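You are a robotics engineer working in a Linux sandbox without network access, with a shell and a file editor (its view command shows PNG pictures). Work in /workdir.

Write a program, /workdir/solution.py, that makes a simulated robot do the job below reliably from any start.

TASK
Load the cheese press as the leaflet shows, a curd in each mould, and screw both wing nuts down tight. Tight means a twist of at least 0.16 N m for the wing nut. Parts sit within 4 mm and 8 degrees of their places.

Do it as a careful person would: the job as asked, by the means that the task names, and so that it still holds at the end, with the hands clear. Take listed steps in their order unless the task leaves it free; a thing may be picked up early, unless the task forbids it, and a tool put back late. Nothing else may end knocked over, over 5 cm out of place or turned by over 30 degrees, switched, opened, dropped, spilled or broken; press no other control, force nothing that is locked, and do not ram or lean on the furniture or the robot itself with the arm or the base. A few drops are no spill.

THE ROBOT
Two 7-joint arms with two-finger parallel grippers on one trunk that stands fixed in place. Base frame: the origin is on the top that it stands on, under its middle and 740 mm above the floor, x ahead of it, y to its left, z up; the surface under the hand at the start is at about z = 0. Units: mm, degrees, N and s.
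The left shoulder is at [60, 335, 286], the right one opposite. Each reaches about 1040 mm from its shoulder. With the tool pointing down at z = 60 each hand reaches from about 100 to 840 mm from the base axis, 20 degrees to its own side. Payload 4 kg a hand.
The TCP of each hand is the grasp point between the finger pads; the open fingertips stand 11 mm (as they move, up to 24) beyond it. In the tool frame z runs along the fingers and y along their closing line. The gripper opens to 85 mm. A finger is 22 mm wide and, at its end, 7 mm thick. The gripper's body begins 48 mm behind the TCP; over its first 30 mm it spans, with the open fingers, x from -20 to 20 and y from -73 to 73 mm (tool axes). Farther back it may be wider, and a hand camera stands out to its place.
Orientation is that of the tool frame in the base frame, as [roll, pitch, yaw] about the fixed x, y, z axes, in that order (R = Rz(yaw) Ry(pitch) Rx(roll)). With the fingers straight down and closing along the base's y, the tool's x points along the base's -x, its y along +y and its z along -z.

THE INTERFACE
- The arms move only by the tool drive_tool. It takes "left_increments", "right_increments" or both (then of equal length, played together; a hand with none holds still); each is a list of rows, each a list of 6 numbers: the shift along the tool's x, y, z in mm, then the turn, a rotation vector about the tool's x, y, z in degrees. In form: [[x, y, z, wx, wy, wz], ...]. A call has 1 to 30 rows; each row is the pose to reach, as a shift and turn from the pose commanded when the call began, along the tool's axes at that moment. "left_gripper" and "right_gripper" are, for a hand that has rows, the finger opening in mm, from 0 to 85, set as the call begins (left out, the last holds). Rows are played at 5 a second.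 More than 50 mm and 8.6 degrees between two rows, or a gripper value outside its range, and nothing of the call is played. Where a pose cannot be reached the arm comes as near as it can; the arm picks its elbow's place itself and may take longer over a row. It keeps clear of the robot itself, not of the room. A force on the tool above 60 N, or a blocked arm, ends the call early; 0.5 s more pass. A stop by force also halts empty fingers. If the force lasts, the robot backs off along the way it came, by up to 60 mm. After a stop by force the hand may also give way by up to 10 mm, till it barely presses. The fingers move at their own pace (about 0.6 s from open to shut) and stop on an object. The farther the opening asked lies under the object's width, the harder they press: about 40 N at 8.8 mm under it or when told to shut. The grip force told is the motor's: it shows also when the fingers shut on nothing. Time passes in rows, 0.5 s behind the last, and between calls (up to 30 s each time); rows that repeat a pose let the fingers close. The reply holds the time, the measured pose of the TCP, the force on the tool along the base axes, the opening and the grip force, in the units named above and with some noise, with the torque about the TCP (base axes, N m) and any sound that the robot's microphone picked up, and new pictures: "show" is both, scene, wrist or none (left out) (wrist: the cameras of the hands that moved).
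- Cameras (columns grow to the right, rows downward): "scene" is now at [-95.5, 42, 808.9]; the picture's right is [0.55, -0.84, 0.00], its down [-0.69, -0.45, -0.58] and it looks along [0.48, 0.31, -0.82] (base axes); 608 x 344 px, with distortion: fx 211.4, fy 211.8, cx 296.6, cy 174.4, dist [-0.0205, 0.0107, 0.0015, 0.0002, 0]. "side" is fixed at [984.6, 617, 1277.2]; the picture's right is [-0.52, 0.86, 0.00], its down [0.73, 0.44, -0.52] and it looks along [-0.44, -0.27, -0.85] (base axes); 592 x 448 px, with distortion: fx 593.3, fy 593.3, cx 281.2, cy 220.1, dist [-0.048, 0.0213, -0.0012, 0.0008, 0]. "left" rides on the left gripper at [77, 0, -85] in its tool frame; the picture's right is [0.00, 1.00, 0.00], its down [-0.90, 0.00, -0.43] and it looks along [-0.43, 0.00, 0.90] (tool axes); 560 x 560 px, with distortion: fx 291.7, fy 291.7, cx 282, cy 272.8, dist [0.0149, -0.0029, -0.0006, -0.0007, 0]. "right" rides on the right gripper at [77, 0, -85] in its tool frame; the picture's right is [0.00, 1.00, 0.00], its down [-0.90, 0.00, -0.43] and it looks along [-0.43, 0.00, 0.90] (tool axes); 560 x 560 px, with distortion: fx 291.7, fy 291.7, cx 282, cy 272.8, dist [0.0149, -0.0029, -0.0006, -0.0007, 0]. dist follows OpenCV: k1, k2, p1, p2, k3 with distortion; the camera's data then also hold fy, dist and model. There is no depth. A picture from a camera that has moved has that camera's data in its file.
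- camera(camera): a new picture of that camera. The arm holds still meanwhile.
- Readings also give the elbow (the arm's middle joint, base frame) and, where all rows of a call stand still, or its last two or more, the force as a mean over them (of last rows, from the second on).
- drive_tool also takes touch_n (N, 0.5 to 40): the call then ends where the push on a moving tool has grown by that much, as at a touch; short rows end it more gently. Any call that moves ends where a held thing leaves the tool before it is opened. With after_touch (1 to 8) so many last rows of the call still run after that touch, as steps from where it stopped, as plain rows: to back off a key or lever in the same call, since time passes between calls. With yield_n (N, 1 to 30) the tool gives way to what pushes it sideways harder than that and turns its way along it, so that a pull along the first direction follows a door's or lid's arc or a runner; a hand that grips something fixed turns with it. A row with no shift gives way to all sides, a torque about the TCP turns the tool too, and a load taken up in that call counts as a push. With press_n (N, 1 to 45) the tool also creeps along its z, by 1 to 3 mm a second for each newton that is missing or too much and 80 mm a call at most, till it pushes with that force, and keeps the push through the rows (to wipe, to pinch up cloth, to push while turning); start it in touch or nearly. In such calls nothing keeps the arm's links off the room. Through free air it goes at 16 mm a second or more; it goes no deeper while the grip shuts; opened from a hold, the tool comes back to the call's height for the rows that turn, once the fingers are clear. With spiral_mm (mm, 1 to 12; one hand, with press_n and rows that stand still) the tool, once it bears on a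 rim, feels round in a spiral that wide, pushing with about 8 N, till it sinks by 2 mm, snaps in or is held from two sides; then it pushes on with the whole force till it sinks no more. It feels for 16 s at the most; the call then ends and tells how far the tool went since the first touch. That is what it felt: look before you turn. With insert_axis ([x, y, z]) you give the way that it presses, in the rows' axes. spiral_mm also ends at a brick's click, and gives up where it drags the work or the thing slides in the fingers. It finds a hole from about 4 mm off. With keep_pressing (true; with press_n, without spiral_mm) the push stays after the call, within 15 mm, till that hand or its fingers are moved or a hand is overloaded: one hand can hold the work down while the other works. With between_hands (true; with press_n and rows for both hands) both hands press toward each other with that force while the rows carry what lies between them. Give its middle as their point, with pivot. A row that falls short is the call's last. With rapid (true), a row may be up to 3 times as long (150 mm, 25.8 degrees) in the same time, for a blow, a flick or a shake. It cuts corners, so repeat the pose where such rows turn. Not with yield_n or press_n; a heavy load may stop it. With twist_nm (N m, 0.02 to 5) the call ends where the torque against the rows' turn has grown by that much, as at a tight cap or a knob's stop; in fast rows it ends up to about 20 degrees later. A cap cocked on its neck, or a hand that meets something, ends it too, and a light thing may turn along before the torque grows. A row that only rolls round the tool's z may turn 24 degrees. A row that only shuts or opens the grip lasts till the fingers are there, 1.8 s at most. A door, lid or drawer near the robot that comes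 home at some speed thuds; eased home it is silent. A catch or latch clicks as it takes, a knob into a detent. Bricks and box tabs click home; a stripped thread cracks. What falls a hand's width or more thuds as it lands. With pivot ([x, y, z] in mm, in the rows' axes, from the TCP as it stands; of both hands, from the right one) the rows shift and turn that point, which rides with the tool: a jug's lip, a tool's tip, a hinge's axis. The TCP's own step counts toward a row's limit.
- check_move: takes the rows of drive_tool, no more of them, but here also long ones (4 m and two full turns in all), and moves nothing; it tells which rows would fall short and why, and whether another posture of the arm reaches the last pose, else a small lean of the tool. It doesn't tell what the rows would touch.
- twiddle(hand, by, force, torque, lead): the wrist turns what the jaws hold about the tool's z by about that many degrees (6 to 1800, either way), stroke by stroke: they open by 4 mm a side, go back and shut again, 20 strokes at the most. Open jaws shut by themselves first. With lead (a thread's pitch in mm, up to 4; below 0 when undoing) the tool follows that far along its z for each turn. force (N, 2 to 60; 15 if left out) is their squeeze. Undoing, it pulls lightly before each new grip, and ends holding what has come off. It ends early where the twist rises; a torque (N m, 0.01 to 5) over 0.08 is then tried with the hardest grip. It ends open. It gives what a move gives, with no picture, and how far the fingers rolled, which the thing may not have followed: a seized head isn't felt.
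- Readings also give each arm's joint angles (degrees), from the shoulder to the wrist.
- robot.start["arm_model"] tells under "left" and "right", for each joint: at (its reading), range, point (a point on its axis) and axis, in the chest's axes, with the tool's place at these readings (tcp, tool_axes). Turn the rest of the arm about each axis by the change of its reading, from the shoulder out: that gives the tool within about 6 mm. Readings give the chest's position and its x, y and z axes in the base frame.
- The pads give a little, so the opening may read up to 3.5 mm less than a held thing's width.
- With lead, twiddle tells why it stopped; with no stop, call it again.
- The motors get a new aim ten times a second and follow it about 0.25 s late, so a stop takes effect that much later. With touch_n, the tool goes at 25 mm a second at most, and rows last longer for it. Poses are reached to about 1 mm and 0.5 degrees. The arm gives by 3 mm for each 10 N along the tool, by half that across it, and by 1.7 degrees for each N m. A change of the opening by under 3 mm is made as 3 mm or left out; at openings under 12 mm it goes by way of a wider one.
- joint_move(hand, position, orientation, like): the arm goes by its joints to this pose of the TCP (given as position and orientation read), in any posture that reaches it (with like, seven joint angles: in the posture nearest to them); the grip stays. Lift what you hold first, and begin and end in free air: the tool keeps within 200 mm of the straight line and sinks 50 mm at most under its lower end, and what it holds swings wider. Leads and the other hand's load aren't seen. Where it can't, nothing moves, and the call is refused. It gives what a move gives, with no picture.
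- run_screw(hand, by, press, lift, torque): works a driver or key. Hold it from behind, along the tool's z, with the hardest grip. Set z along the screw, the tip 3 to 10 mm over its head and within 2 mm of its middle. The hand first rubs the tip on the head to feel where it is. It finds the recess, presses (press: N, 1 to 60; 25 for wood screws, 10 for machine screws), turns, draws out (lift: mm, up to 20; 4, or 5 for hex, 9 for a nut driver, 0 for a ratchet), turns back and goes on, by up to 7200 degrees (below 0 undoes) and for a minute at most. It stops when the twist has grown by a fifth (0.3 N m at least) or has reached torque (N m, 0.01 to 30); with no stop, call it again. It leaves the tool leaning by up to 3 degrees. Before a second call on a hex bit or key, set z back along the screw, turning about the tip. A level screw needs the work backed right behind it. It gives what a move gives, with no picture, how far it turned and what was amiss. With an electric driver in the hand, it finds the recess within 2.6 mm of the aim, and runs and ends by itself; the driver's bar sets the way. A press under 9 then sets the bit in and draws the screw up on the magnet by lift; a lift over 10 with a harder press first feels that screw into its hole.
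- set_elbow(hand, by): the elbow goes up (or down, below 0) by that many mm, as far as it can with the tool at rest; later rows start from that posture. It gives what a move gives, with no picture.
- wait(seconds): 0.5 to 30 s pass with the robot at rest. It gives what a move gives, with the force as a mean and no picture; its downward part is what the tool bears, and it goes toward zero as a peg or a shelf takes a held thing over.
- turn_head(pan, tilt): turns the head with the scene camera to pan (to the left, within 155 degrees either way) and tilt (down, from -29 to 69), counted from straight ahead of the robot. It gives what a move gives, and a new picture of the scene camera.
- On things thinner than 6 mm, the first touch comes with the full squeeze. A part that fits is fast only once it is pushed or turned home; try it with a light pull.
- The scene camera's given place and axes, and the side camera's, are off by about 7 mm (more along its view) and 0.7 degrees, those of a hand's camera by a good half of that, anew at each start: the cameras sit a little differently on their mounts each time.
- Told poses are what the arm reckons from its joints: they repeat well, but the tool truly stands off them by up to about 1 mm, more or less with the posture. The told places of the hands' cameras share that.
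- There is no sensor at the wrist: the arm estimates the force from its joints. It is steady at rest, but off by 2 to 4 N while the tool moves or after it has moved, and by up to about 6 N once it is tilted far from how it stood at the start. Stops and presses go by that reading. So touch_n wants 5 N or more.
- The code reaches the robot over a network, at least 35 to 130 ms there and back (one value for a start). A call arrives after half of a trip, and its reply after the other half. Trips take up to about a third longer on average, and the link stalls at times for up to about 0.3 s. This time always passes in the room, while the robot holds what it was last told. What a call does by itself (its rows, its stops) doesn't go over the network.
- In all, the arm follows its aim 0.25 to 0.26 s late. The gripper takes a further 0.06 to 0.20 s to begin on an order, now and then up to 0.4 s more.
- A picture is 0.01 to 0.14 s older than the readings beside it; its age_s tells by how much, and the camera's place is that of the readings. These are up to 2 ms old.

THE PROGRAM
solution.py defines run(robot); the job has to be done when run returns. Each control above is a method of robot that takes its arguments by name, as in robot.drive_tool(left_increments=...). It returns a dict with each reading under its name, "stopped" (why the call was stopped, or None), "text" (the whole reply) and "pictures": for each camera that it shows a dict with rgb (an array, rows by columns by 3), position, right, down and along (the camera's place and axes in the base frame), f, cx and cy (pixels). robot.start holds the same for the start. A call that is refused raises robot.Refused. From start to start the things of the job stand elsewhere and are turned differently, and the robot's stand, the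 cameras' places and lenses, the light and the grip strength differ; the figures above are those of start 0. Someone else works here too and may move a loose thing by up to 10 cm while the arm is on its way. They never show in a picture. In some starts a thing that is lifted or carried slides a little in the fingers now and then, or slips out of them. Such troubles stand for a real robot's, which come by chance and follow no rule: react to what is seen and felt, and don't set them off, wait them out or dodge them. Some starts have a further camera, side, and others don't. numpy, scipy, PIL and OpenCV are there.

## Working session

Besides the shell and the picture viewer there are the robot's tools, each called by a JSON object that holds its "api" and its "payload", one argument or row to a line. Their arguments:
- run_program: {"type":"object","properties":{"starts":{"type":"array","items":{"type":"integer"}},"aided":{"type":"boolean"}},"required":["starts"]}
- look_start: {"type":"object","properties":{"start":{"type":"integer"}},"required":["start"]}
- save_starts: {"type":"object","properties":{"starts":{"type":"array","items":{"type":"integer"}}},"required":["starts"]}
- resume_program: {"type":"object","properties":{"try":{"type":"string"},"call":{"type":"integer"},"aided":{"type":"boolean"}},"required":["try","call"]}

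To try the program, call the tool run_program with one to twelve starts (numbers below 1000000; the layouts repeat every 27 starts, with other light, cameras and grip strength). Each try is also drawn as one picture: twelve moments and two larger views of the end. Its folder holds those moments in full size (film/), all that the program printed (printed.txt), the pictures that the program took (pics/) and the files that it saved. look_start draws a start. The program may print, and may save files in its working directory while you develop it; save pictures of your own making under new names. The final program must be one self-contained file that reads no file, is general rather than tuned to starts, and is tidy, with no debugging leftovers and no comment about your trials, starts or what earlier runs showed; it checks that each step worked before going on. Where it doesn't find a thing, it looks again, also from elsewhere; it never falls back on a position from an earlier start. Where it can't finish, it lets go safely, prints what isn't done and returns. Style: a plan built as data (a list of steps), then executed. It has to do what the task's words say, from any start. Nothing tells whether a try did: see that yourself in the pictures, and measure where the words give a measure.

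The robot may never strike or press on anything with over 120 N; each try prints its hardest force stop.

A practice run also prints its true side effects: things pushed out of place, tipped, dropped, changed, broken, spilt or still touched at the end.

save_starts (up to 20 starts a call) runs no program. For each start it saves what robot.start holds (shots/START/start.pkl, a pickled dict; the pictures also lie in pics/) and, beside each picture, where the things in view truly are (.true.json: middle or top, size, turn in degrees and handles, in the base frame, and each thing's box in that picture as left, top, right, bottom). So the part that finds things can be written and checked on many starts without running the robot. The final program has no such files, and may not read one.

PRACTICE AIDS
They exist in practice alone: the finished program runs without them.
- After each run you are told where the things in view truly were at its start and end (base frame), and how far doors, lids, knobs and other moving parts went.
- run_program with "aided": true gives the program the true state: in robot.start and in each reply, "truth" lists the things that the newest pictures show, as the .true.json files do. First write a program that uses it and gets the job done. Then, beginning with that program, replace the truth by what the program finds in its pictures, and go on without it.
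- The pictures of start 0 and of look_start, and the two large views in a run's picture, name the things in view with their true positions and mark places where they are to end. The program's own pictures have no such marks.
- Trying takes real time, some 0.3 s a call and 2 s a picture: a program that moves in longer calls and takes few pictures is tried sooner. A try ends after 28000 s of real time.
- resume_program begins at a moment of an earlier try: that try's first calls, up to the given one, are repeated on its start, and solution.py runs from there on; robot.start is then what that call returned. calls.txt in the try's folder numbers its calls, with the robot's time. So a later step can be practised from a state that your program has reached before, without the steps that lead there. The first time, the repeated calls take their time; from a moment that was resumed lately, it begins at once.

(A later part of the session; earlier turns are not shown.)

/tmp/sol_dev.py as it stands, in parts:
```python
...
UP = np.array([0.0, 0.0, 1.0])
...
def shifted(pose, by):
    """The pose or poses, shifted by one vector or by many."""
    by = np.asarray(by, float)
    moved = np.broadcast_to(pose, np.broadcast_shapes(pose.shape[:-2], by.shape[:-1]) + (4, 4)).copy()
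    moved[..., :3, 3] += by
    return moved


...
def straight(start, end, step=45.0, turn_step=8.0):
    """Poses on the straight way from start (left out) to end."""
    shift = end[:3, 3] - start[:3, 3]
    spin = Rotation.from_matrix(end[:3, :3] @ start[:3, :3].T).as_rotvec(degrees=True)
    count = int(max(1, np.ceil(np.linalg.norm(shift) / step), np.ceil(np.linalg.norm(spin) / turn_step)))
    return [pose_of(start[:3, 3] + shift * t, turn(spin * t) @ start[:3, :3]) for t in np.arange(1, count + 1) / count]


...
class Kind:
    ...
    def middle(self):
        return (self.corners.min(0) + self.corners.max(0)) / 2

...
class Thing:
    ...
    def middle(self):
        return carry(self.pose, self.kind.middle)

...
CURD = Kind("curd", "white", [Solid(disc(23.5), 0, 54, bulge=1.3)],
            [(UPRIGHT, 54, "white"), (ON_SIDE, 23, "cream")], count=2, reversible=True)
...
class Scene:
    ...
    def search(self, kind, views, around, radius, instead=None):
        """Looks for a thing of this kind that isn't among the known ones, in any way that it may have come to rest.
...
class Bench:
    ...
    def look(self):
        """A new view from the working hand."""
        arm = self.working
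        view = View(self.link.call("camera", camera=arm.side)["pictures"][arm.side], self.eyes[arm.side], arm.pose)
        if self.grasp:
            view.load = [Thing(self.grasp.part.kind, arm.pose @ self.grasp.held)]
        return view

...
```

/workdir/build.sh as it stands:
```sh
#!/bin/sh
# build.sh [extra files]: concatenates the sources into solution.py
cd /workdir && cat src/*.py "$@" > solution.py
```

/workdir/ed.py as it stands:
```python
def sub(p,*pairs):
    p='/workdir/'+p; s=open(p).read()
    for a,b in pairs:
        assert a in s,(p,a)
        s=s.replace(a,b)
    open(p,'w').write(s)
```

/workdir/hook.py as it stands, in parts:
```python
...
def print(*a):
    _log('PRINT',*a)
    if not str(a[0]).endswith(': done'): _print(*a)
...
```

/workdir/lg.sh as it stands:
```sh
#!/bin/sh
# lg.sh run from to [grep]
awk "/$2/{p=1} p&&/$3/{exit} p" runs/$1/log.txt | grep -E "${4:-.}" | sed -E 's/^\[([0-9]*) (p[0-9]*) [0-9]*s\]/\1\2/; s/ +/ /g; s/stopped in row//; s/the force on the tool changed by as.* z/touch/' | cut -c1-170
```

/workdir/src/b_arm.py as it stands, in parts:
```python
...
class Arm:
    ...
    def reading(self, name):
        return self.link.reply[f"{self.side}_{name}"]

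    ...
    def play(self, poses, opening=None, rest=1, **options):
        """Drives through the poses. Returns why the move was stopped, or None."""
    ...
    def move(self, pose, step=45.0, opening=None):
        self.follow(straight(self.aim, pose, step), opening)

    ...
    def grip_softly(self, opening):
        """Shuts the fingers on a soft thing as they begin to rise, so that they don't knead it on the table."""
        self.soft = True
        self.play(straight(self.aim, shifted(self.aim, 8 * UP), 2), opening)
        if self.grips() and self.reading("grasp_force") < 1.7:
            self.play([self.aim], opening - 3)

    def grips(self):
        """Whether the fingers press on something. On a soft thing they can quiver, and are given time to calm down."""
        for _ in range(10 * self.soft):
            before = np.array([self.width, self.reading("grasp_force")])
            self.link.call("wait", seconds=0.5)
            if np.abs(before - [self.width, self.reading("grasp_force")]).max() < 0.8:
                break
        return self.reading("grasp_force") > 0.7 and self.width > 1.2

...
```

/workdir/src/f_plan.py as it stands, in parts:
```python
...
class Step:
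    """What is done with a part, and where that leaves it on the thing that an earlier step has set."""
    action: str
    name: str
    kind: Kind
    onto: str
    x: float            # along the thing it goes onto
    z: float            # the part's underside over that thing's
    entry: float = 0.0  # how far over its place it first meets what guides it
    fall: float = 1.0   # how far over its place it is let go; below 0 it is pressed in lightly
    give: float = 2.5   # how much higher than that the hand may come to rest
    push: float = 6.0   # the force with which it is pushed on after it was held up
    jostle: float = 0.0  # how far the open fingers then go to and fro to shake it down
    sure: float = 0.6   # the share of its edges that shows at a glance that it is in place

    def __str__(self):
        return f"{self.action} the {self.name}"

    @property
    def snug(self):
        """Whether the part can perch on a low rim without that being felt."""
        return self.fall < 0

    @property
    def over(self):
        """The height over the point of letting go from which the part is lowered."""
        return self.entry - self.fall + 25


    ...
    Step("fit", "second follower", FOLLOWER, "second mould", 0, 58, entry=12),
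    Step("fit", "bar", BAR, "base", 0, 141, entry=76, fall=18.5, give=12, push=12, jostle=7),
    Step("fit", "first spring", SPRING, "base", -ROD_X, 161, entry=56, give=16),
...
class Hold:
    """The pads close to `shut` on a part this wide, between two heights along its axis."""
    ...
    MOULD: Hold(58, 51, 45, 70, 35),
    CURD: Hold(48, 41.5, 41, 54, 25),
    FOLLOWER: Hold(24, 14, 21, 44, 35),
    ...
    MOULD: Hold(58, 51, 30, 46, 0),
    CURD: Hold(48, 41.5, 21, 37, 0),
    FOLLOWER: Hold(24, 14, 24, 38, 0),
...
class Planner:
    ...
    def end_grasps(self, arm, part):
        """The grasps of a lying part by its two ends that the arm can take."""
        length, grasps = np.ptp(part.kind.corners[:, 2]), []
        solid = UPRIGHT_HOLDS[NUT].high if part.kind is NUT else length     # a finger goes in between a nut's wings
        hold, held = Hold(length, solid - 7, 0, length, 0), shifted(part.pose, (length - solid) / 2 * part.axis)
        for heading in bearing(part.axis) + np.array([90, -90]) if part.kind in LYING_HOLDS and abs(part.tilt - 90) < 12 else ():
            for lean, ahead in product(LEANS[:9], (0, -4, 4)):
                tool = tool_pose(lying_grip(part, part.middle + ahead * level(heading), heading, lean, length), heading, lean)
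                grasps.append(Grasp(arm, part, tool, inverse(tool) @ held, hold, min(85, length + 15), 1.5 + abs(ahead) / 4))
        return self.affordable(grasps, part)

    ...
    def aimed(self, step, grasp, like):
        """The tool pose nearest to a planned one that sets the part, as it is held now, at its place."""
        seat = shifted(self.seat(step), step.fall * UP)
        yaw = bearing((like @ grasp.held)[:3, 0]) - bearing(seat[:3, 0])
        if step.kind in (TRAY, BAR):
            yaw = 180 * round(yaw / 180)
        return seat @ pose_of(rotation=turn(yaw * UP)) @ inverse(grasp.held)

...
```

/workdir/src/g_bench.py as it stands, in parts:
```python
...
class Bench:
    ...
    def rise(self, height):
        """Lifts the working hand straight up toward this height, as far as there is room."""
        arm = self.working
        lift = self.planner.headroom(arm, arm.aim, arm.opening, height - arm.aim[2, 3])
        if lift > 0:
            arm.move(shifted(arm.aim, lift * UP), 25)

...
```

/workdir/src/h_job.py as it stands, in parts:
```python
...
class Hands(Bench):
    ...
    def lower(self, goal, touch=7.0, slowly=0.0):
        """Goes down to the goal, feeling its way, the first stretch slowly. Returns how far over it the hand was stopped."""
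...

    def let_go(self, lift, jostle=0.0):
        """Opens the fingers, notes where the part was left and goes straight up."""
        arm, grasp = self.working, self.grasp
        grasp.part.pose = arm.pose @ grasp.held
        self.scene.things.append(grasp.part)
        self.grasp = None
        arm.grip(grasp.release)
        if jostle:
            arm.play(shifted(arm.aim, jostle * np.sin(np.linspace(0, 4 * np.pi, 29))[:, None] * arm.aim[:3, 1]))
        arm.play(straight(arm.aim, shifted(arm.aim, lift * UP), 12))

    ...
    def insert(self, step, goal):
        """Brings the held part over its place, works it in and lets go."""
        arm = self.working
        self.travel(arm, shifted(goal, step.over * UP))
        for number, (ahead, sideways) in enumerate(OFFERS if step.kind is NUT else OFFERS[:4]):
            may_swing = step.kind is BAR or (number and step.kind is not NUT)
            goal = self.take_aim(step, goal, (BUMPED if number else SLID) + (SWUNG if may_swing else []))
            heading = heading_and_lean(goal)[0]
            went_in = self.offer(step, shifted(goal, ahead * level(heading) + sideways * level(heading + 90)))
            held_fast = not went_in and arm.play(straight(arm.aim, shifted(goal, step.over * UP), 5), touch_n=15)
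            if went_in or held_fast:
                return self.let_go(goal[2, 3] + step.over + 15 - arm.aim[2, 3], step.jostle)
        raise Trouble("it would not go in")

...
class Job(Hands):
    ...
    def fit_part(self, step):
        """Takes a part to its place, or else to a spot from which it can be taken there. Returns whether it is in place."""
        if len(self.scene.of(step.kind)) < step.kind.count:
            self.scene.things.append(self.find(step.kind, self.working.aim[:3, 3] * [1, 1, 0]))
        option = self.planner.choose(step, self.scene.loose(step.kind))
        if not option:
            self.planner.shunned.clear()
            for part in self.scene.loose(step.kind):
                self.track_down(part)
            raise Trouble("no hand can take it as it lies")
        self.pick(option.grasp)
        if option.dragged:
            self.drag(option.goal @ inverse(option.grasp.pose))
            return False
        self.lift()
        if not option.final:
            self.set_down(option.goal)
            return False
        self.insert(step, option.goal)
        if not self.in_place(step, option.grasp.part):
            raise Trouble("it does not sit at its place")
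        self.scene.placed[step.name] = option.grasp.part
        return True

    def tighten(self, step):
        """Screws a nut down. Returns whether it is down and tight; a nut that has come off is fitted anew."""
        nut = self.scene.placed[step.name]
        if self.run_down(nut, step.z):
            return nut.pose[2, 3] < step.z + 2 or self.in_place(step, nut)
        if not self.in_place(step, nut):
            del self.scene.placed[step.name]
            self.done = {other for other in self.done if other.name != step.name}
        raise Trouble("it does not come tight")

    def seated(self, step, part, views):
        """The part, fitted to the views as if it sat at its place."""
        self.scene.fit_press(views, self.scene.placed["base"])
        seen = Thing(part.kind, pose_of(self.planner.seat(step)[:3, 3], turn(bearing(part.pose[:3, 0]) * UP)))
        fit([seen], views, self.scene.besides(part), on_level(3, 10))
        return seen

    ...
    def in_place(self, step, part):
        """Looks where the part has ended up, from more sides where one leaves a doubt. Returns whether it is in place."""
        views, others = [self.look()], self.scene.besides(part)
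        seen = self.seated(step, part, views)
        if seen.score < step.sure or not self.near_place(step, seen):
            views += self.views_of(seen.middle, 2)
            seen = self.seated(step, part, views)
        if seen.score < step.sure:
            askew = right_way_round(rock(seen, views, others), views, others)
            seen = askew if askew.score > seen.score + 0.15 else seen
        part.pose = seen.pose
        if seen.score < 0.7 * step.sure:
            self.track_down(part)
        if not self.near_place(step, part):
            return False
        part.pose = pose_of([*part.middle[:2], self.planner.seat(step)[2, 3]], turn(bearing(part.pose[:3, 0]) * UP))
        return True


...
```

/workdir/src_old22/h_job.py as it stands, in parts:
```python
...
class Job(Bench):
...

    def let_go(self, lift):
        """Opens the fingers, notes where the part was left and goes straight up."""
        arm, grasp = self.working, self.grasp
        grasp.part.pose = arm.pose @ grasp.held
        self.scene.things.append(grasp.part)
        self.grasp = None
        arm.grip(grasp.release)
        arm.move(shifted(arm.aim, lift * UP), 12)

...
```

View /tmp/o.png

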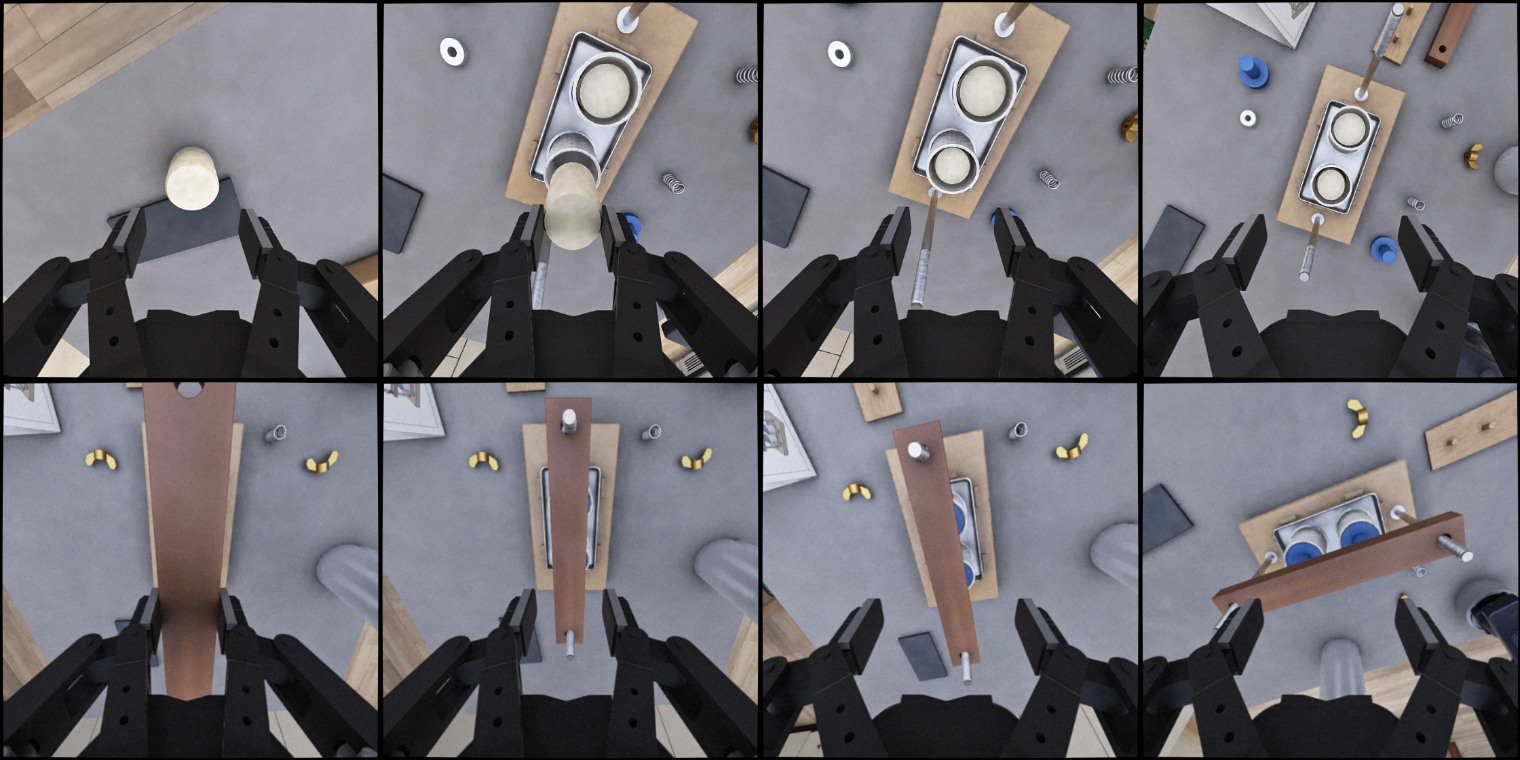

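```bash
cd /workdir; cat src/e_scene.py; sed -n '/^class Kind/,$p' src/c_shapes.py
```

```text
# ---------------------------------------------------------------- what stands where

SMALL_PARTS = (FOLLOWER, CURD, MOULD, NUT, WASHER, SPRING)
BOARDS = (SLATE, PEG_BOARD)
LEAST_MERIT = 0.17
TABLE_BOUNDS = (-200, -1000), (1300, 1000)


def clash(thing, others):
    """How deep the thing would reach into the others."""
    depth, points = -1.0, np.r_[thing.corners, [thing.middle]]
    for other in others:
        apart = np.linalg.norm(other.middle - thing.middle)
        if other.kind is thing.kind and apart < 0.8 * thing.kind.radius:
            return np.inf
        if apart < other.kind.radius + thing.kind.radius:
            depth = max(depth, -other.distance(points, 1).min(), -thing.distance(other.middle[None], 1)[0])
    return depth


def merit(thing):
    return thing.score * thing.look


def rock(thing, views, others):
    """Tries whether the thing fits the views better when it leans on something."""
    views = [view for view in views if view.shows(thing.corners).any()]
    top = np.r_[thing.middle[:2], thing.corners[:, 2].max()]
    tries = [replace(thing, pose=nudged(thing.pose, top, np.r_[0, 0, 2, 18 * level(way)])) for way in range(0, 360, 60)]
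    for other in tries:
        fit([other], views, others, LOOSE, (5, 3, 2, 2))
        other.score -= 0.02
    return max([thing, *tries], key=merit)


def drain_holes(mould, views):
    """How clearly the views show a ring of dark spots just over the mould's floor."""
    normals = level(np.arange(0, 360, 4)) @ mould.pose[:3, :3].T
    points = mould.pose[:3, 3] + 29 * normals + np.arange(6, 13)[:, None, None] * mould.axis
    dips = [np.zeros(100)]
    for view in views:
        brightness = sample(view.tones, view.project(points)[0])[..., 0]
        beside = np.minimum(np.roll(brightness, 2, 1), np.roll(brightness, -2, 1))
        facing = (unit(view.pose[:3, 3] - points) * normals).sum(-1) > 0.5
        dips.append((beside - brightness)[facing & view.shows(points)])
    return min(0.2, 30 * np.clip(np.concatenate(dips) - 0.02, 0, 0.2).mean())


def right_way_round(thing, views, others):
    """The thing, turned end for end where it is a mould that fits the views better so, or where its ends are alike."""
    other = thing.reversed()
    if thing.kind is MOULD:
        fit([other], views, others, on_level(1, FIXED), (2, 2))
        return max(thing, other, key=lambda mould: mould.score + drain_holes(mould, views))
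    return other if thing.kind.reversible and thing.tilt > 100 else thing


def spot(kind, chart, others, where, rests=None, supports=(0.0,), slack=LOOSE, reaches=(5, 3, 2, 2)):
    """Things of this kind in the chart's views, the likeliest first."""
    guesses = [guess for rest in rests or kind.rests for support in supports
               for guess in chart.guesses(kind, rest, support, kind.count + 1, where)]
    guesses = [guess for guess in sorted(guesses, key=lambda guess: -guess.look) if clash(guess, others) < 9][:10]
    for guess in guesses:
        fit([guess], [view for view in chart.views if view.shows(guess.corners).any()], others, slack, reaches)
    found = []
    for guess in sorted(guesses, key=merit, reverse=True):
        if len(found) < kind.count and merit(guess) > LEAST_MERIT / 2 and clash(guess, found) < 4.5:
            if kind in SMALL_PARTS and (guess.score < 0.7 or 5 < guess.tilt % 90 < 85):
                guess = rock(guess, chart.views, others)
            if merit(guess) > LEAST_MERIT and clash(guess, [*others, *found]) < 4.5:
                found.append(right_way_round(guess, chart.views, others))
    return found


def spot_leaflet(views, others):
    """The leaflet on its stand: a slanted sheet that all views show as white, with nothing white round it."""
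    chart = Chart(views, *TABLE_BOUNDS, others, cell=8)
    across, along = np.meshgrid([-228, *np.linspace(-198, 198, 9), 228], [-18, *np.linspace(12, 285, 6), 315])
    points = carry(SHEET, np.stack([across, along, 0 * along], -1))
    signs = np.where((np.abs(across) < 210) & (np.abs(along - 148) < 148), 1, -1)
    layers = [blur(chart.layer("white", row[0, 2]), 1) for row in points]
    places = np.c_[chart.cells().reshape(-1, 2), np.zeros(layers[3].size)][np.argsort(-blur(layers[3], 12).ravel())[:3000]]
    guesses = []
    for rotation in turn(np.arange(0, 360, 5)[:, None] * UP):
        looks = sum(chart.at(layer, places[:, None] + row @ rotation.T) @ sign for layer, row, sign in zip(layers, points, signs))
        guesses.append(Thing(LEAFLET, pose_of(places[looks.argmax()], rotation), look=looks.max() / (signs > 0).sum()))
    guesses = sorted(guesses, key=lambda guess: -guess.look)[:8]
    for guess in guesses:
        fit([guess], views, others, on_level(), (20, 12, 8, 5, 3, 3))
    return max(guesses, key=merit)


class Scene:
    """All that is known to stand on the table."""

    def __init__(self, shoulders):
        self.robot = [Thing(MAST, np.eye(4))] + [Thing(COLUMN, pose_of(shoulder * [1, 1, 0])) for shoulder in shoulders]
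        self.things, self.placed, self.missed = [], {}, []
        self.grid, self.margin = Chart([], *TABLE_BOUNDS, cell=4), None

    def of(self, *kinds):
        return [thing for thing in self.things if thing.kind in kinds]

    def loose(self, *kinds):
        return [thing for thing in self.of(*kinds) if thing not in self.placed.values()]

    def besides(self, *things):
        return [thing for thing in self.robot + self.things if thing not in things]

    def missing(self):
        return [kind for kind in (BASE, LEAFLET, TRAY, BAR, *SMALL_PARTS) if len(self.of(kind)) < kind.count]

    def on_table(self, points):
        """How far inside the table's edge the points lie."""
        return self.grid.at(self.margin, points)

    def take_stock(self, views, eyes):
        """Finds everything in a round of views, and learns on the way how the cameras sit."""
        self.things = []
        near = [view for view in views if view.on_hand]
        chart = Chart(near, *TABLE_BOUNDS, self.robot, self.grid.cell)
        table, self.margin = chart.table(), chart.inside_table()
        for kind in (BASE, BAR, FOLLOWER, *BOARDS):
            guesses = chart.guesses(kind, kind.rests[0], 0, kind.count, table & chart.vacant(self.things))
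            self.things += [guess for guess in guesses if guess.look > 0.35]
        fit(self.things, views, self.robot, on_level(), (14, 10, 6, 4, 3, 2), eyes)
        self.things = [thing for thing in self.things if thing.score > 0.35]
        leaflet, cells = spot_leaflet(views, self.robot), chart.cells()[table]
        self.things = self.of(BASE, *BOARDS) + ([leaflet] if leaflet.look > 0.1 else [])
        chart = Chart(near, cells.min(0), cells.max(0), self.robot + self.of(LEAFLET))
        table = chart.table()
        for kind in (BAR, *SMALL_PARTS[:-1], TRAY, SPRING):
            where = table & chart.vacant([thing for thing in self.things if thing.kind not in BOARDS])
            self.things += spot(kind, chart, self.besides(), where, kind.rests[:2 if kind in SMALL_PARTS else 1],
                                (0, 8) if kind in SMALL_PARTS else (0,))
        flat = [thing for thing in self.things if self.lay_flat(thing) and thing.kind not in (SPRING, NUT, LEAFLET)]
        fit(flat, views, self.besides(*flat), on_level(), (3, 2, 2), eyes)
        for thing in self.of(*SMALL_PARTS):
            self.refine(thing, near)

    def heights(self, thing):
        """The heights of the level surfaces that the thing could rest on."""
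        heights = [0.0]
        for other in self.besides(thing, *self.robot):
            for solid in other.kind.solids if other.tilt < 5 else ():
                top = carry(other.pose, solid.corners)[:, 2].max()
                if other.distance(np.array([[*thing.middle[:2], top - 1]]))[0] < 0:
                    heights.append(top)
                heights += [carry(other.pose, hole.corners)[:, 2].min() for hole in solid.holes
                            if hole.bore_distance(carry(inverse(other.pose), thing.middle)) < 0]
        return np.array(heights)

    def flattened(self, thing):
        """The thing as it would rest flat on what is under it."""
        axis = unit(thing.axis * ([1, 1, 0] if 45 < thing.tilt < 135 else UP))
        flat = Thing(thing.kind, nudged(thing.pose, thing.middle, np.r_[0, 0, 0, swing(thing.axis, axis)]))
        gaps = self.heights(thing) - flat.corners[:, 2].min()
        return Thing(thing.kind, shifted(flat.pose, gaps[np.abs(gaps).argmin()] * UP))

    def lay_flat(self, thing):
        """Sets the thing exactly on what it rests on, unless it seems to lean on something."""
        flat = self.flattened(thing)
        if flat.axis @ thing.axis < 0.9 or (thing.kind is FOLLOWER and 45 < thing.tilt < 135):
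            return False
        outline = carry(flat.pose, flat.kind.edges[:, 0]) * [1, 1, 0] + 4 * UP
        alone = all(other.distance(outline, 5.0).min() > 3 for other in self.besides(thing))
        rise = flat.corners[:, 2] - thing.corners[:, 2]
        if alone or (np.ptp(rise) < 5.5 and abs(rise.mean()) < 3):
            thing.pose = flat.pose
        return thing.pose is flat.pose

    def refine(self, thing, views, reaches=(3, 2, 2)):
        """Fits a loose thing to the views, flat or leaning. Returns whether they show it."""
        others, lead = self.besides(thing), 0.2 if self.lay_flat(thing) else 0.04
        flat, leaning = self.flattened(thing), replace(thing)
        roll = 10 if thing.kind is NUT and thing.tilt > 45 else FIXED
        fit([flat], views, others, (30, 30, FIXED, roll, FIXED, 30), reaches, axes=turn(bearing(flat.axis) * UP))
        fit([leaning], views, others, (30, 30, 1, 4, 4, 30), reaches)
        lowest = leaning.corners[:, 2].min()
        if lowest < 5:
            leaning.pose = shifted(leaning.pose, -lowest * UP)
            fit([leaning], views, others, (30, 30, FIXED, 0.3, 0.3, 30), reaches)
        best = right_way_round(flat if flat.score + lead > leaning.score else leaning, views, others)
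        thing.pose, thing.score = best.pose, best.score
        return thing.score > (0.3 if thing.kind is SPRING else 0.42)

    def fit_press(self, views, support):
        """Fits the press with all that is on it to the views, and then the support alone, which has some play.
        Returns False if the views should show the press and don't."""
        groups = []
        for slack, reaches in ((0.3, (5, 3, 2, 2)), (10, (16, 10, 5, 3, 2))):
            groups.append([replace(thing) for thing in self.placed.values()])
            fit(groups[-1], views, self.besides(*self.placed.values()), on_level(slack, slack), reaches, as_one=True)
        still, pushed = ([thing.score for thing in group] for group in groups)
        if max(*still, *pushed) < 0.4:
            return max(thing.sight for thing in groups[0]) < 25
        self.relocate(self.placed["base"], groups[int(sum(pushed) > 1.15 * sum(still))][0].pose)
        if support.kind is not BASE:
            seen = replace(support)
            fit([seen], views, self.besides(support), on_level(0.15, 0.1), (3, 2, 2))
            if seen.score > 0.45:
                support.pose = seen.pose
        return True

    def relocate(self, thing, pose):
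        """Notes a new pose of a thing. What is fitted to the press goes along with its base."""
        if thing.kind is BASE:
            if pose[:3, 0] @ thing.pose[:3, 0] < 0:
                pose = pose @ pose_of(rotation=turn(180 * UP))
            for part in self.placed.values():
                if part is not thing:
                    part.pose = pose @ inverse(thing.pose) @ part.pose
        thing.pose = pose

    def search(self, kind, views, around, radius, instead=None):
        """Looks for a thing of this kind that isn't among the known ones, in any way that it may have come to rest.
        A find counts for less where such a thing has been missed before."""
        chart = Chart(views, around[:2] - radius, around[:2] + radius, self.robot + self.of(LEAFLET))
        where = self.on_table(chart.cells()) > 0
        others = self.besides(instead, *(self.placed.values() if kind is BASE else ()))
        if kind is BASE:
            return max(spot(kind, chart, others, where, None, (0,), on_level(), (14, 8, 5, 3, 2)), key=merit, default=None)
        found = spot(kind, chart, others, where, None, (0, 8), LOOSE, (8, 5, 3, 2))
        on_press = where & ~chart.vacant(self.of(BASE))
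        if on_press.any():
            tops = {round(thing.corners[:, 2].max() / 6) * 6 for thing in self.placed.values() if thing.kind is not BASE}
            found += spot(kind, chart, others, on_press, None, (37, *tops), LOOSE, (8, 5, 3, 2))
        for thing in found:
            thing.look *= 0.6 ** sum(gone.kind is kind and np.linalg.norm(gone.middle - thing.middle) < 8 for gone in self.missed)
        return max(found, key=merit, default=None)


class Kind:
    """A kind of thing, in its own axes, with the origin in the middle of its underside."""
    name: str
    paint: str
    solids: list
    rests: list             # ways to lie: a rotation, the height of what is seen best, and the paint there
    period: float = 0.0     # the turn about its own z after which it looks the same; 0 if it is round
    count: int = 1
    reversible: bool = False

    @cached_property
    def corners(self):
        return np.concatenate([solid.corners for solid in self.solids])

    @cached_property
    def middle(self):
        return (self.corners.min(0) + self.corners.max(0)) / 2

    @cached_property
    def radius(self):
        return np.linalg.norm(self.corners - self.middle, axis=1).max()

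    @cached_property
    def exposed(self):
        points = np.concatenate([solid.edges[:, 0] for solid in self.solids])
        return sum(solid.distance(points) < 0.2 for solid in self.solids) < 2

    @cached_property
    def edges(self):
        return np.concatenate([solid.edges for solid in self.solids])[self.exposed]

    @cached_property
    def feelers(self):
        """Points on its edges and all over its underside, too close together for a rod to pass between them."""
        spans = zip(self.corners.min(0)[:2], self.corners.max(0)[:2])
        underside = [(x, y, 0) for x, y in product(*(np.linspace(a, b, int((b - a) / 14) + 2)[1:-1] for a, b in spans))]
        return np.r_[self.edges[::max(1, len(self.edges) // 90), 0], self.corners[::max(1, len(self.corners) // 24)], underside]

    @cached_property
    def edge_tones(self):
        return np.array([TONES[solid.paint or self.paint] for solid in self.solids for _ in solid.edges])[self.exposed]

    def resting(self, rotation, x, y, yaw, support=0.0):
        rotation = turn(yaw * UP) @ rotation
        middle = rotation @ self.middle
        return pose_of([x - middle[0], y - middle[1], support - (self.corners @ rotation[2]).min()], rotation)


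@dataclass(eq=False)
class Thing:
    kind: Kind
    pose: np.ndarray
    score: float = 0.0      # the share of its edges that the pictures show
    look: float = 1.0       # how well its paint and outline matched in the search
    sight: float = 0.0      # how many points on its edges the pictures could show

    @property
    def middle(self):
        return carry(self.pose, self.kind.middle)

    @property
    def axis(self):
        return self.pose[:3, 2]

    @property
    def tilt(self):
        return float(np.degrees(np.arccos(np.clip(self.axis[2], -1, 1))))

    @property
    def corners(self):
        return carry(self.pose, self.kind.corners)

    def reversed(self):
        return Thing(self.kind, nudged(self.pose, self.middle, np.r_[0, 0, 0, 180 * self.pose[:3, 0]]), self.score, self.look)

    def distance(self, points, within=60.0):
        """How far the points lie from the thing; exact enough up to the given distance."""
        points = carry(inverse(self.pose), points)
        distance = np.full(points.shape[:-1], within, float)
        for solid in self.kind.solids:
            near = np.linalg.norm(points - solid.middle, axis=-1) < solid.radius + within
            if near.any():
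                distance[near] = np.minimum(distance[near], solid.distance(points[near]))
        return distance

    def hides(self, origin, points):
        hidden = np.zeros(len(points), bool)
        if np.linalg.norm(np.cross(unit(points - origin), self.middle - origin), axis=1).min() < self.kind.radius:
            back = inverse(self.pose)
            for solid in self.kind.solids:
                hidden |= solid.hides(carry(back, origin), carry(back, points))
        return hidden


ROD_X, ROD_TOP, MOULD_X = 112.0, 217.0, 40.0
WING = np.array([[9.5, 5], [20, 10], [24, 19], [20.5, 24], [15, 24], [8.5, 12.5]])
SHEET = pose_of([0, -96, 0], turn([62, 0, 0]))

BASE = Kind("press base", "wood", [
    Solid(oblong(140, 70), 0, 35, spacing=8, bevel=0.3),
    *[Solid(disc(4, x, sides=16), 35, ROD_TOP, edges="none") for x in (-ROD_X, ROD_X)],
    *[Solid(disc(11, x, sides=24), 35, 39, edges="top", paint="bare") for x in (-ROD_X, ROD_X)],
], [(UPRIGHT, 35, "wood")], period=180)
TRAY = Kind("whey tray", "steel", [
    Solid(oblong(85, 45, corner=8), 0, 20, [Solid(oblong(82.3, 42.3, corner=5.3), 4, 20, edges="top")],
          edges="top", bevel=0.4),
], [(UPRIGHT, 20, "ridge")], period=180)
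MOULD = Kind("mould", "white", [tube(29, 26, 0, 70, floor=4)],
             [(UPRIGHT, 70, "ridge"), (ON_SIDE, 29, "white"), (UPSIDE_DOWN, 70, "white")], count=2)
CURD = Kind("curd", "white", [Solid(disc(23.5), 0, 54, bulge=1.3)],
            [(UPRIGHT, 54, "white"), (ON_SIDE, 23, "cream")], count=2, reversible=True)
FOLLOWER = Kind("follower", "blue", [Solid(disc(25), 0, 12), Solid(disc(11.8), 12, 44)],
                [(UPRIGHT, 12, "blue"), (turn([0, 112, 0]), 20, "blue"), (UPSIDE_DOWN, 40, "blue")], count=2)
BAR = Kind("pressing bar", "red", [
    Solid(oblong(130, 18), 0, 20, [Solid(disc(6, x, sides=16), 0, 20, edges="top") for x in (-ROD_X, ROD_X)],
          spacing=8, bevel=0.3),
], [(UPRIGHT, 20, "red"), (turn([90, 0, 0]), 36, "red")], period=180, reversible=True)
SPRING = Kind("spring", "coil", [tube(9, 6.7, 0, 38.7)], [(UPRIGHT, 38.7, "ridge"), (ON_SIDE, 9, "busy")], count=2, reversible=True)
WASHER = Kind("washer", "white", [tube(14, 5.2, 0, 8)], [(UPRIGHT, 8, "white"), (ON_SIDE, 14, "white")], count=2, reversible=True)
NUT = Kind("wing nut", "brass", [
    Solid(disc(9.5, sides=24), 0, 12.5),
    *[Solid(WING, -2.2, 2.2, place=pose_of(rotation=turn([0, 0, yaw]) @ turn([90, 0, 0])), spacing=3) for yaw in (0, 180)],
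], [(turn([90, 0, 0]), 10, "brass"), (UPRIGHT, 14, "brass"), (UPSIDE_DOWN, 14, "brass")], period=180, count=2)
SLATE = Kind("slate", "slate", [Solid(oblong(80, 40), 0, 8, edges="top")], [(UPRIGHT, 8, "slate")], period=180)
PEG_BOARD = Kind("peg board", "wood", [
    Solid(oblong(105, 28), 0, 8, edges="top"),
    *[Solid(disc(4.5, x, sides=8), 8, 24, edges="none") for x in (-75, -25, 25, 75)],
], [(UPRIGHT, 8, "wood")], period=180)
LEAFLET = Kind("leaflet", "white", [
    Solid(oblong(210, 148.5, y=148.5), -3, 0, edges="top", place=SHEET, spacing=15),
    Solid([[-92, 0], [97, 0], [44, 258]], -170, 170, edges="none", place=pose_of(rotation=turn([0, 0, 90]) @ turn([90, 0, 0]))),
], [])
MAST = Kind("mast", "", [
    Solid(disc(48, sides=16), 0, 90, edges="none"),
    Solid(oblong(85, 28, x=-30), 85, 135, edges="none"),
    Solid(oblong(20, 18), 0, 520, edges="none", place=pose_of([5, 0, 125], turn([0, -6, 0]))),
], [])
COLUMN = Kind("column", "", [Solid(disc(55, sides=16), 0, 350, edges="none")], [])
```

```bash
cd /workdir && for r in runs/038*; do echo -n "$r "; ./lg.sh $(basename $r) "fit the first curd" "fit the first foll" "picked|left the|seated" | sed -E 's/^[0-9p]* //; s/stop.*/!/; s/ strain.*//; s/ \[.*//' | tr '\n' ';'; echo; done;  ./lg.sh 038_start99 "fit the first curd" "fit the first foll" "plan|refine|PRINT|pick|stop|search|hold"; ./lg.sh 038_start114 "fit the bar" "fit the first spr" "plan|refine|PRINT|pick|stop|search"; ./lg.sh 037_start59 "fit the first curd" "fit the first foll" "seated|hold"
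```

```text
runs/038_start101 picked w 42.90 F 3.00;seated 1 0.57;picked w 43.20 F 2.70;seated 1 0.59;
runs/038_start102 !;picked w 42.40 F 1.50;seated 1 0.45;picked w 42.40 F 3.60;seated 1 0.58;
runs/038_start105 picked w 42.40 F 3.90;seated 1 0.65;picked w 42.40 F 3.10;seated 1 0.58;
runs/038_start107 picked w 42.80 F 2.30;seated 1 0.71;picked w 42.80 F 3.50;seated 1 0.63;
runs/038_start112 picked w 42.80 F 3.10;seated 1 0.65;picked w 42.40 F 3.30;seated 1 0.59;
runs/038_start114 picked w 42.90 F 2.70;seated 1 0.59;picked w 42.90 F 2.80;!;PRINT fit the second curd:  14 (left hand): the held thing left the tool; the commanded pose is now the measured one;picked w 47.90 F 2.50;picked w 43.30 F 2.90;picked w 43.30 F 2.60;seated 1 0.63;
runs/038_start93 picked w 42.50 F 3.40;seated 1 0.63;picked w 42.80 F 3.00;seated 1 0.68;
runs/038_start94 picked w 42.40 F 3.50;seated 1 0.65;picked w 42.80 F 3.40;seated 1 0.60;
runs/038_start98 picked w 42.30 F 3.80;seated 1 0.69;!;!;picked w 39.10 F 1.60;seated 1 0.36;seated 3 0.39;
runs/038_start99 !;picked w 42.80 F 2.90;seated 1 0.60;picked w 43.20 F 3.70;!;picked w 42.40 F 3.50;seated 1 0.59;
159p35 plan left [643.8 504.6 31.3] tilt 12 hl [10.5 0.1] final hl [-120.7 12. ] 0.82
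165p36 refine curd 0.57 [ 0.3 0.1 -0. ] tilt 11.70 err [0.1 0.7 0.2] ttilt 12
167p37 refine curd 0.62 [ 0.1 -0.7 -0.2] tilt 11.35 err [0.2 1. 0.1] ttilt 12
176p37 stop  5 (left hand): the held thing left the tool; the comman z [75.2, 350.1]
182p37 PRINT fit the first curd: the fingers did not get hold of it
191p39 search curd 2 160 (array([651. , 505.2, 27.9]), 2, np.float64(0.86), np.float64(0.46), 'err [-1. -0.8 0.9] ttilt 0')
191p39 plan left [651. 505.2 27.9] tilt 2 hl [-85.9 1.8] final hl [-130.5 -0. ] 0.71
194p40 refine curd 0.70 [-0.1 1. -0.9] tilt 0.00 err [-1.1 0.2 0. ] ttilt 0
196p41 refine curd 0.63 [ 0.1 -0.4 -0. ] tilt 0.00 err [-0.9 -0.2 0. ] ttilt 0
202p41 picked w 42.80 F 2.90 strain 12.80
209p42 hold 0.23 0.23 0.22 0.00 d [ 0.1 0.3 -0. ] rot [ 0. -0. 0.] err [-0.8 0.5 -0.4] ttilt 2
217p43 plan left [551.2 385.1 33.5] tilt 20 hl [8.6 8.4] final hl [-18.1 -12. ] 1.11
223p44 refine curd 0.75 [0.2 0.5 0.1] tilt 20.61 err [-0.6 0.6 0.6] ttilt 20
225p45 refine curd 0.70 [-0. -0.3 -0.1] tilt 20.09 err [-0.6 0.3 0.4] ttilt 20
236p45 picked w 43.20 F 3.70 strain 5.47
237p45 stop  3 (left hand): the held thing left the tool; the comman z [97.6, 350.1]
239p45 PRINT fit the second curd: it slipped out of the fingers
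256p48 search curd 3 160 (array([546.1, 383.4, 32.4]), 15, np.float64(0.87), np.float64(0.84), 'err [-0.9 0.4 0.4] ttilt 15')
256p48 plan left [546.1 383.4 32.4] tilt 15 hl [8.5 2.7] final hl [-18.8 -12. ] 0.72
262p49 refine curd 0.75 [ 0.2 0.2 -0.3] tilt 14.88 err [-0.7 0.6 0.1] ttilt 15
264p50 refine curd 0.72 [ 0.5 -0. 0.2] tilt 15.75 err [-0.2 0.6 0.4] ttilt 15
270p50 picked w 42.40 F 3.50 strain 14.40
277p51 hold 0.15 0.27 0.24 0.00 d [ 0.3 -0.2 1.6] rot [-0. -0. -0.] err [ 0.9 -0.1 0.8] ttilt 0
364p63 plan right [ 150.2 -352.7 10. ] tilt 0 hl [-91. -35.] [ 159.4 -476.5 27.9] hl [-109. -35.] 6.77
370p64 refine pressing bar 0.79 [-0.5 0. 0. ] tilt 0.00 err [-0.4 -0.7 0. ] ttilt 0 dyaw -0.1
372p65 refine pressing bar 0.80 [-0.1 0.2 0. ] tilt 0.00 err [-0.5 -0.5 0. ] ttilt 0 dyaw -0.1
381p65 picked w 36.10 F 31.10 strain 17.80
384p65 plan left [ 192.7 -378. 9. ] tilt 0 hl [-109.2 12.1] final hl [-90.5 12. ] 0.98
393p66 refine pressing bar 0.77 [-0.4 2.2 1. ] tilt 0.00 err [-0.7 -0.9 0. ] ttilt 0 dyaw 0.0
395p67 refine pressing bar 0.74 [-0.3 -0. 0. ] tilt 0.00 err [-1. -0.8 0. ] ttilt 0 dyaw -0.0
400p67 stop  5 (left hand): touch [42.2, 348.5]
401p67 stop  4 (left hand): touch [42.6, 348.5]
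402p67 PRINT fit the bar: the fingers did not get hold of it
419p70 search pressing bar 3 160 (array([ 235. , -314.6, 10.4]), 2, np.float64(0.78), np.float64(0.76), 'err [-0. -0.6 0.4] ttilt 0 dyaw -0.0')
419p70 plan left [ 235. -314.6 10.4] tilt 2 hl [-109. 12.1] final hl [-90.5 12. ] 0.59
428p71 refine pressing bar 0.77 [-0.5 0.2 -0.4] tilt 0.00 err [-0.6 -0.4 0. ] ttilt 0 dyaw -0.0
430p72 refine pressing bar 0.73 [-0.2 0.1 -0. ] tilt 0.00 err [-0.8 -0.3 0. ] ttilt 0 dyaw -0.1
436p72 picked w 36.10 F 29.30 strain 24.10
448p74 stop  14 (left hand): touch [223.1, 350.1]
449p74 stop  6 (left hand): touch [220.9, 350.1]
450p74 stop  5 (left hand): touch [220.9, 350.1]
452p74 stop  6 (left hand): touch [218.8, 350.1]
170p33 hold 0.10 0.37 0.17 0.00 d [-0. -0.1 8.8] rot [ 0. -0. 0.] err [-0.7 0.6 -1.5] ttilt 0
173p34 hold 0.35 0.29 0.33 0.00 d [ 0. 0.1 -0. ] rot [-0. -0. 0.] err [-0.1 0.9 -1.7] ttilt 0
179p35 seated 1 0.51 [-0.2 0.7 -0. ] err [-0.4 -0.2 -0. ] ttilt 0
206p38 hold 0.16 0.35 0.21 0.00 d [-1.8 -0.3 8.5] rot [ 0. -0. -0.] err [ 0. 1. -1.6] ttilt 0
209p39 hold 0.37 0.34 0.31 0.00 d [0.1 0. 0. ] rot [ 0. -0. -0.] err [ 0.2 0.9 -1. ] ttilt 0
217p40 seated 1 0.53 [-1.8 2.2 -0. ] err [ 0. -0.6 -0. ] ttilt 0
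```

```bash
cd /workdir && python3 - <<'E'
from ed import sub
sub('src/b_arm.py',
('''        if self.grips() and self.reading("grasp_force") < 1.7:
            self.play([self.aim], opening - 3)
''',''),
('''> 0.7 and self.width''','''> 0.5 and self.width'''))
sub('src/f_plan.py',
('''    x: float            # along the thing it goes onto
    z: float            # the part's underside over that thing's
    entry: float = 0.0  # how far over its place it first meets what guides it
    fall: float = 1.0   # how far over its place it is let go; below 0 it is pressed in lightly
    give: float = 2.5   # how much higher than that the hand may come to rest
    push: float = 6.0   # the force with which it is pushed on after it was held up
    jostle: float = 0.0  # how far the open fingers then go to and fro to shake it down
    sure: float = 0.6   # the share''','''    x: float            # along the thing it goes onto
    z: float            # the part's underside over that thing's
    entry: float = 0.0  # how far over its place it first meets what guides it
    fall: float = 1.0   # how far over its place it is let go; below 0 it is pressed in lightly
    give: float = 2.5   # how much higher than that the hand may come to rest
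    push: float = 6.0   # the force with which it is pushed on after it was held up
    jogs: tuple = ()    # how far the open fingers go to and fro, try by try, to shake it down if it hangs
    sure: float = 0.6   # the share'''),
('jostle=7','jogs=(7.5, 9, 9, 11, 11)'),
('fall=29','fall=34.5'),
('CURD: Hold(48, 41.5, 41, 54, 25)','CURD: Hold(48, 41.7, 35, 54, 25)'),
('CURD: Hold(48, 41.5, 21, 37, 0)','CURD: Hold(48, 41.7, 21, 37, 0)'),
('solid - 7,','solid - 6.3,'))
sub('src/h_job.py',
('def let_go(self, lift, jostle=0.0):','def let_go(self, lift):'),
('''        if jostle:
            arm.play(shifted(arm.aim, jostle * np.sin(np.linspace(0, 4 * np.pi, 29))[:, None] * arm.aim[:3, 1]))
''',''),
(' - arm.aim[2, 3], step.jostle)',' - arm.aim[2, 3])'),
('''        self.insert(step, option.goal)
''','''        self.insert(step, option.goal)
        self.shake_down(step, option)
'''),
('''    def tighten(self, step):''','''    def shake_down(self, step, option):
        """Jogs a part that may hang on the rods between the open fingers, till it is seen to be down."""
        arm, over = self.working, self.working.aim
        for reach in step.jogs:
            if self.seated(step, option.grasp.part, [self.look()]).score > step.sure:
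                break
            astride = self.planner.aimed(step, option.grasp, option.goal)
            arm.move(shifted(astride, (over[2, 3] - astride[2, 3]) * UP), 10)
            self.lower(shifted(astride, -4 * UP))
            arm.play(shifted(arm.aim, reach * np.sin(np.linspace(0, 4 * np.pi, 29))[:, None] * arm.aim[:3, 1]))
            arm.play(straight(arm.aim, shifted(arm.aim, (over[2, 3] - arm.aim[2, 3]) * UP), 12))

    def tighten(self, step):'''),
('''            seen = askew if askew.score > seen.score + 0.15 else seen
''','''            boxed_in = step.kind is CURD and askew.middle[2] < seen.middle[2] + 4      # it has no room to lean
            seen = askew if askew.score > seen.score + 0.15 and not boxed_in else seen
'''))
E
./build.sh; cat > /tmp/a.py <<'E'
import glob,re,collections,numpy as np
S=collections.defaultdict(list)
for f in sorted(glob.glob('/workdir/runs/03[2378]*/log.txt')):
    step=None
    for l in open(f):
        if '=====' in l: step=l.split()[-1]
        m=re.search(r'seated (\d) ([\d.]+)',l)
        if m and m[1]=='1': S[step].append(float(m[2]))
for k,v in S.items(): print(k,len(v),np.sort(v)[:8],np.median(v))
E
python3 /tmp/a.py; grep -h "PRINT" runs/03[2378]*/log.txt | sed -E 's/^.*PRINT //; s/row [0-9]+ \([a-z]+ hand\)//; s/(first|second) //' | cut -c1-70 | sort | uniq -c | sort -rn | head -30; grep -c "OFFER failed" runs/03[2378]*/log.txt | grep -v ":0"
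```

```text
tray 32 [0.84 0.85 0.85 0.85 0.85 0.86 0.86 0.86] 0.9
mould 64 [0.61 0.61 0.61 0.62 0.63 0.63 0.63 0.64] 0.735
curd 63 [0.27 0.36 0.36 0.45 0.46 0.51 0.53 0.57] 0.63
follower 60 [0.6  0.67 0.68 0.69 0.69 0.7  0.7  0.71] 0.76
bar 30 [0.35 0.57 0.59 0.64 0.81 0.82 0.83 0.84] 0.85
spring 58 [0.69 0.73 0.75 0.76 0.77 0.78 0.78 0.78] 0.805
washer 58 [0.75 0.76 0.77 0.78 0.78 0.79 0.79 0.79] 0.83
nut 57 [0.53 0.56 0.56 0.56 0.58 0.58 0.58 0.59] 0.69
     28 The press is loaded and both wing nuts are tight.
     12 fit the curd: there is no free way for the arm
      9 fit the wing nut: there is no free way for the arm
      6 fit the tray: the left arm fell short by 7 mm
      4 fit the wing nut: the fingers did not get hold of it
      3 fit the mould: stopped in : the held thing left the tool; the commande
      2 fit the wing nut: the wing nut is not where it was
      2 fit the wing nut: stopped in : the held thing left the tool; the comma
      2 fit the tray: the left arm fell short by 6 mm
      2 fit the mould: the mould is not where it was
      2 fit the curd: the fingers did not get hold of it
      2 fit the curd: it slipped out of the fingers
      1 fit the wing nut: it slipped out of the fingers
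      1 fit the washer: the fingers did not get hold of it
      1 fit the washer: it lies otherwise than was thought
      1 fit the tray: the whey tray is not where it was
      1 fit the tray: the left arm fell short by 19 mm
      1 fit the tray: the left arm fell short by 18 mm
      1 fit the tray: the left arm fell short by 17 mm
      1 fit the tray: the left arm fell short by 16 mm
      1 fit the tray: stopped in : the held thing left the tool; the commanded
      1 fit the spring: it slipped out of the fingers
      1 fit the follower: the right arm fell short by 6 mm
      1 fit the follower: the follower is not where it was
      1 fit the follower: stopped in : the held thing left the tool; the comma
      1 fit the curd: the right arm fell short by 7 mm
      1 fit the curd: stopped in : the held thing left the tool; the commanded
      1 fit the curd: it does not sit at its place
      1 fit the bar: the fingers did not get hold of it
      1 fit the bar: stopped in : the held thing left the tool; the commanded 
runs/032_start77/log.txt:1
```

```bash
cd /workdir && for r in runs/03[2378]*; do ./lg.sh $(basename $r) "fit the bar" "fit the first spring" "seated|askew|lower" | sed -E 's/^[0-9p]* //; s/ F \[.*//; s/\{[^}]*\}//' | tr '\n' ';' | sed "s|^|$(basename $r) |" | grep -E "seated 1 0\.[0-7]"; done;  for r in runs/03[2378]*; do ./lg.sh $(basename $r) "fit the first curd" "fit the first foll" "seated|askew|picked" | sed -E 's/^[0-9p]* //; s/ F \[.*//; s/\{[^}]*\}//' | tr '\n' ';' | sed "s|^|$(basename $r) |" | grep -E "seated 1 0\.[0-3]"; done
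```

```text
032_start87 lower  0.00;seated 1 0.57 [0.1 0.1 0. ] err [-0.2 0.1 -5. ] ttilt 5 dyaw 0.1;seated 3 0.47 [ 0.1 -0.2 0. ] err [-0.1 -0. -5. ] ttilt 5 dyaw 0.2;askew 0.57 [-0. -0.7 4.8] 5.21;
037_start59 lower  0.00;seated 1 0.59 [-0.8 -0.1 0. ] err [ 1.4 0.3 -4. ] ttilt 5 dyaw 0.2;seated 3 0.48 [-0.7 0. 0. ] err [ 1.4 0.5 -4. ] ttilt 5 dyaw 0.2;askew 0.56 [ 0.1 -1.1 5.2] 7.23;
038_start101 lower  0.00;seated 1 0.35 [-0.9 0.7 -0. ] err [ -2. 1.5 -20. ] ttilt 0 dyaw 0.3;seated 3 0.13 [-0.2 0. -0. ] err [ -1.2 0.7 -20. ] ttilt 0 dyaw 0.1;askew 0.23 [ 1.7 -1.4 5.3] 15.23;
038_start114 lower  15.07;lower  30.58;lower  28.48;lower  0.00;seated 1 0.64 [-0.6 0.3 0. ] err [-1.2 -0.3 -4. ] ttilt 5 dyaw -0.6;
032_start76 picked w 42.50 F 3.90 strain 8.70;seated 1 0.61 [-0.8 -0.6 -0. ] err [ 0.5 0.7 -0. ] ttilt 0;picked w 41.70 F 5.90 strain 31.50;seated 1 0.27 [ 0.6 -0.2 -0. ] err [-0.8 0.5 -0. ] ttilt 0;seated 3 0.61 [ 1.1 -0.1 -0. ] err [-0.1 0.7 -0. ] ttilt 0;
033_start1000 picked w 40.80 F 1.80 strain 1.30;seated 1 0.36 [-1.1 -0.2 -0. ] err [-1.6 -1.2 -0. ] ttilt 0;seated 3 0.53 [-0.7 -0.1 -0. ] err [-1.1 -0.9 0. ] ttilt 0;picked w 42.40 F 4.20 strain 9.50;seated 1 0.65 [ 0. 0.5 -0. ] err [ 0.2 -1.1 -0. ] ttilt 0;
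038_start98 picked w 42.30 F 3.80 strain 21.50;seated 1 0.69 [ 0.6 -0.5 -0. ] err [-0.2 -0.8 -0. ] ttilt 0;picked w 39.10 F 1.60 strain 18.30;seated 1 0.36 [-1.3 -0.6 -0. ] err [-1.2 -0.3 -0. ] ttilt 0;seated 3 0.39 [-0.1 0.1 -0. ] err [ 0. 0.3 -0. ] ttilt 0;askew 0.58 [6.7 3.3 0.4] 17.04;
```

```bash
cd /workdir; ./build.sh hook.py; OMP_NUM_THREADS=1 python3 tp1.py 3 7 ; ./build.sh hook.py; tail -3 solution.py | cut -c1-80; free -m
```

```text
3 14s/3 tr:L12^171 mo:L12 mo:L12^50 cu:L cu:R-12 fo:L fo:L-12 ba:L sp:L12 sp:L12 wa:L-24 wa:L-12 nu:L-35>L nu:L>L-35>L
7 12s/2 tr:L^171 mo:R mo:R-12 cu:R cu:R12 fo:R fo:R12 ba:R24 sp:R12 sp:R12 wa:R12 wa:L35 nu:R-35>R nu:L24>R-35>R
    except Exception: _log(traceback.format_exc()); _print(traceback.format_exc(
    finally:
        pickle.dump(_D.states,open('states.pkl','wb')); pickle.dump(_D.trail,ope
               total        used        free      shared  buff/cache   available
Mem:            3984         352        3488          13         388        3632
Swap:              0           0           0
```

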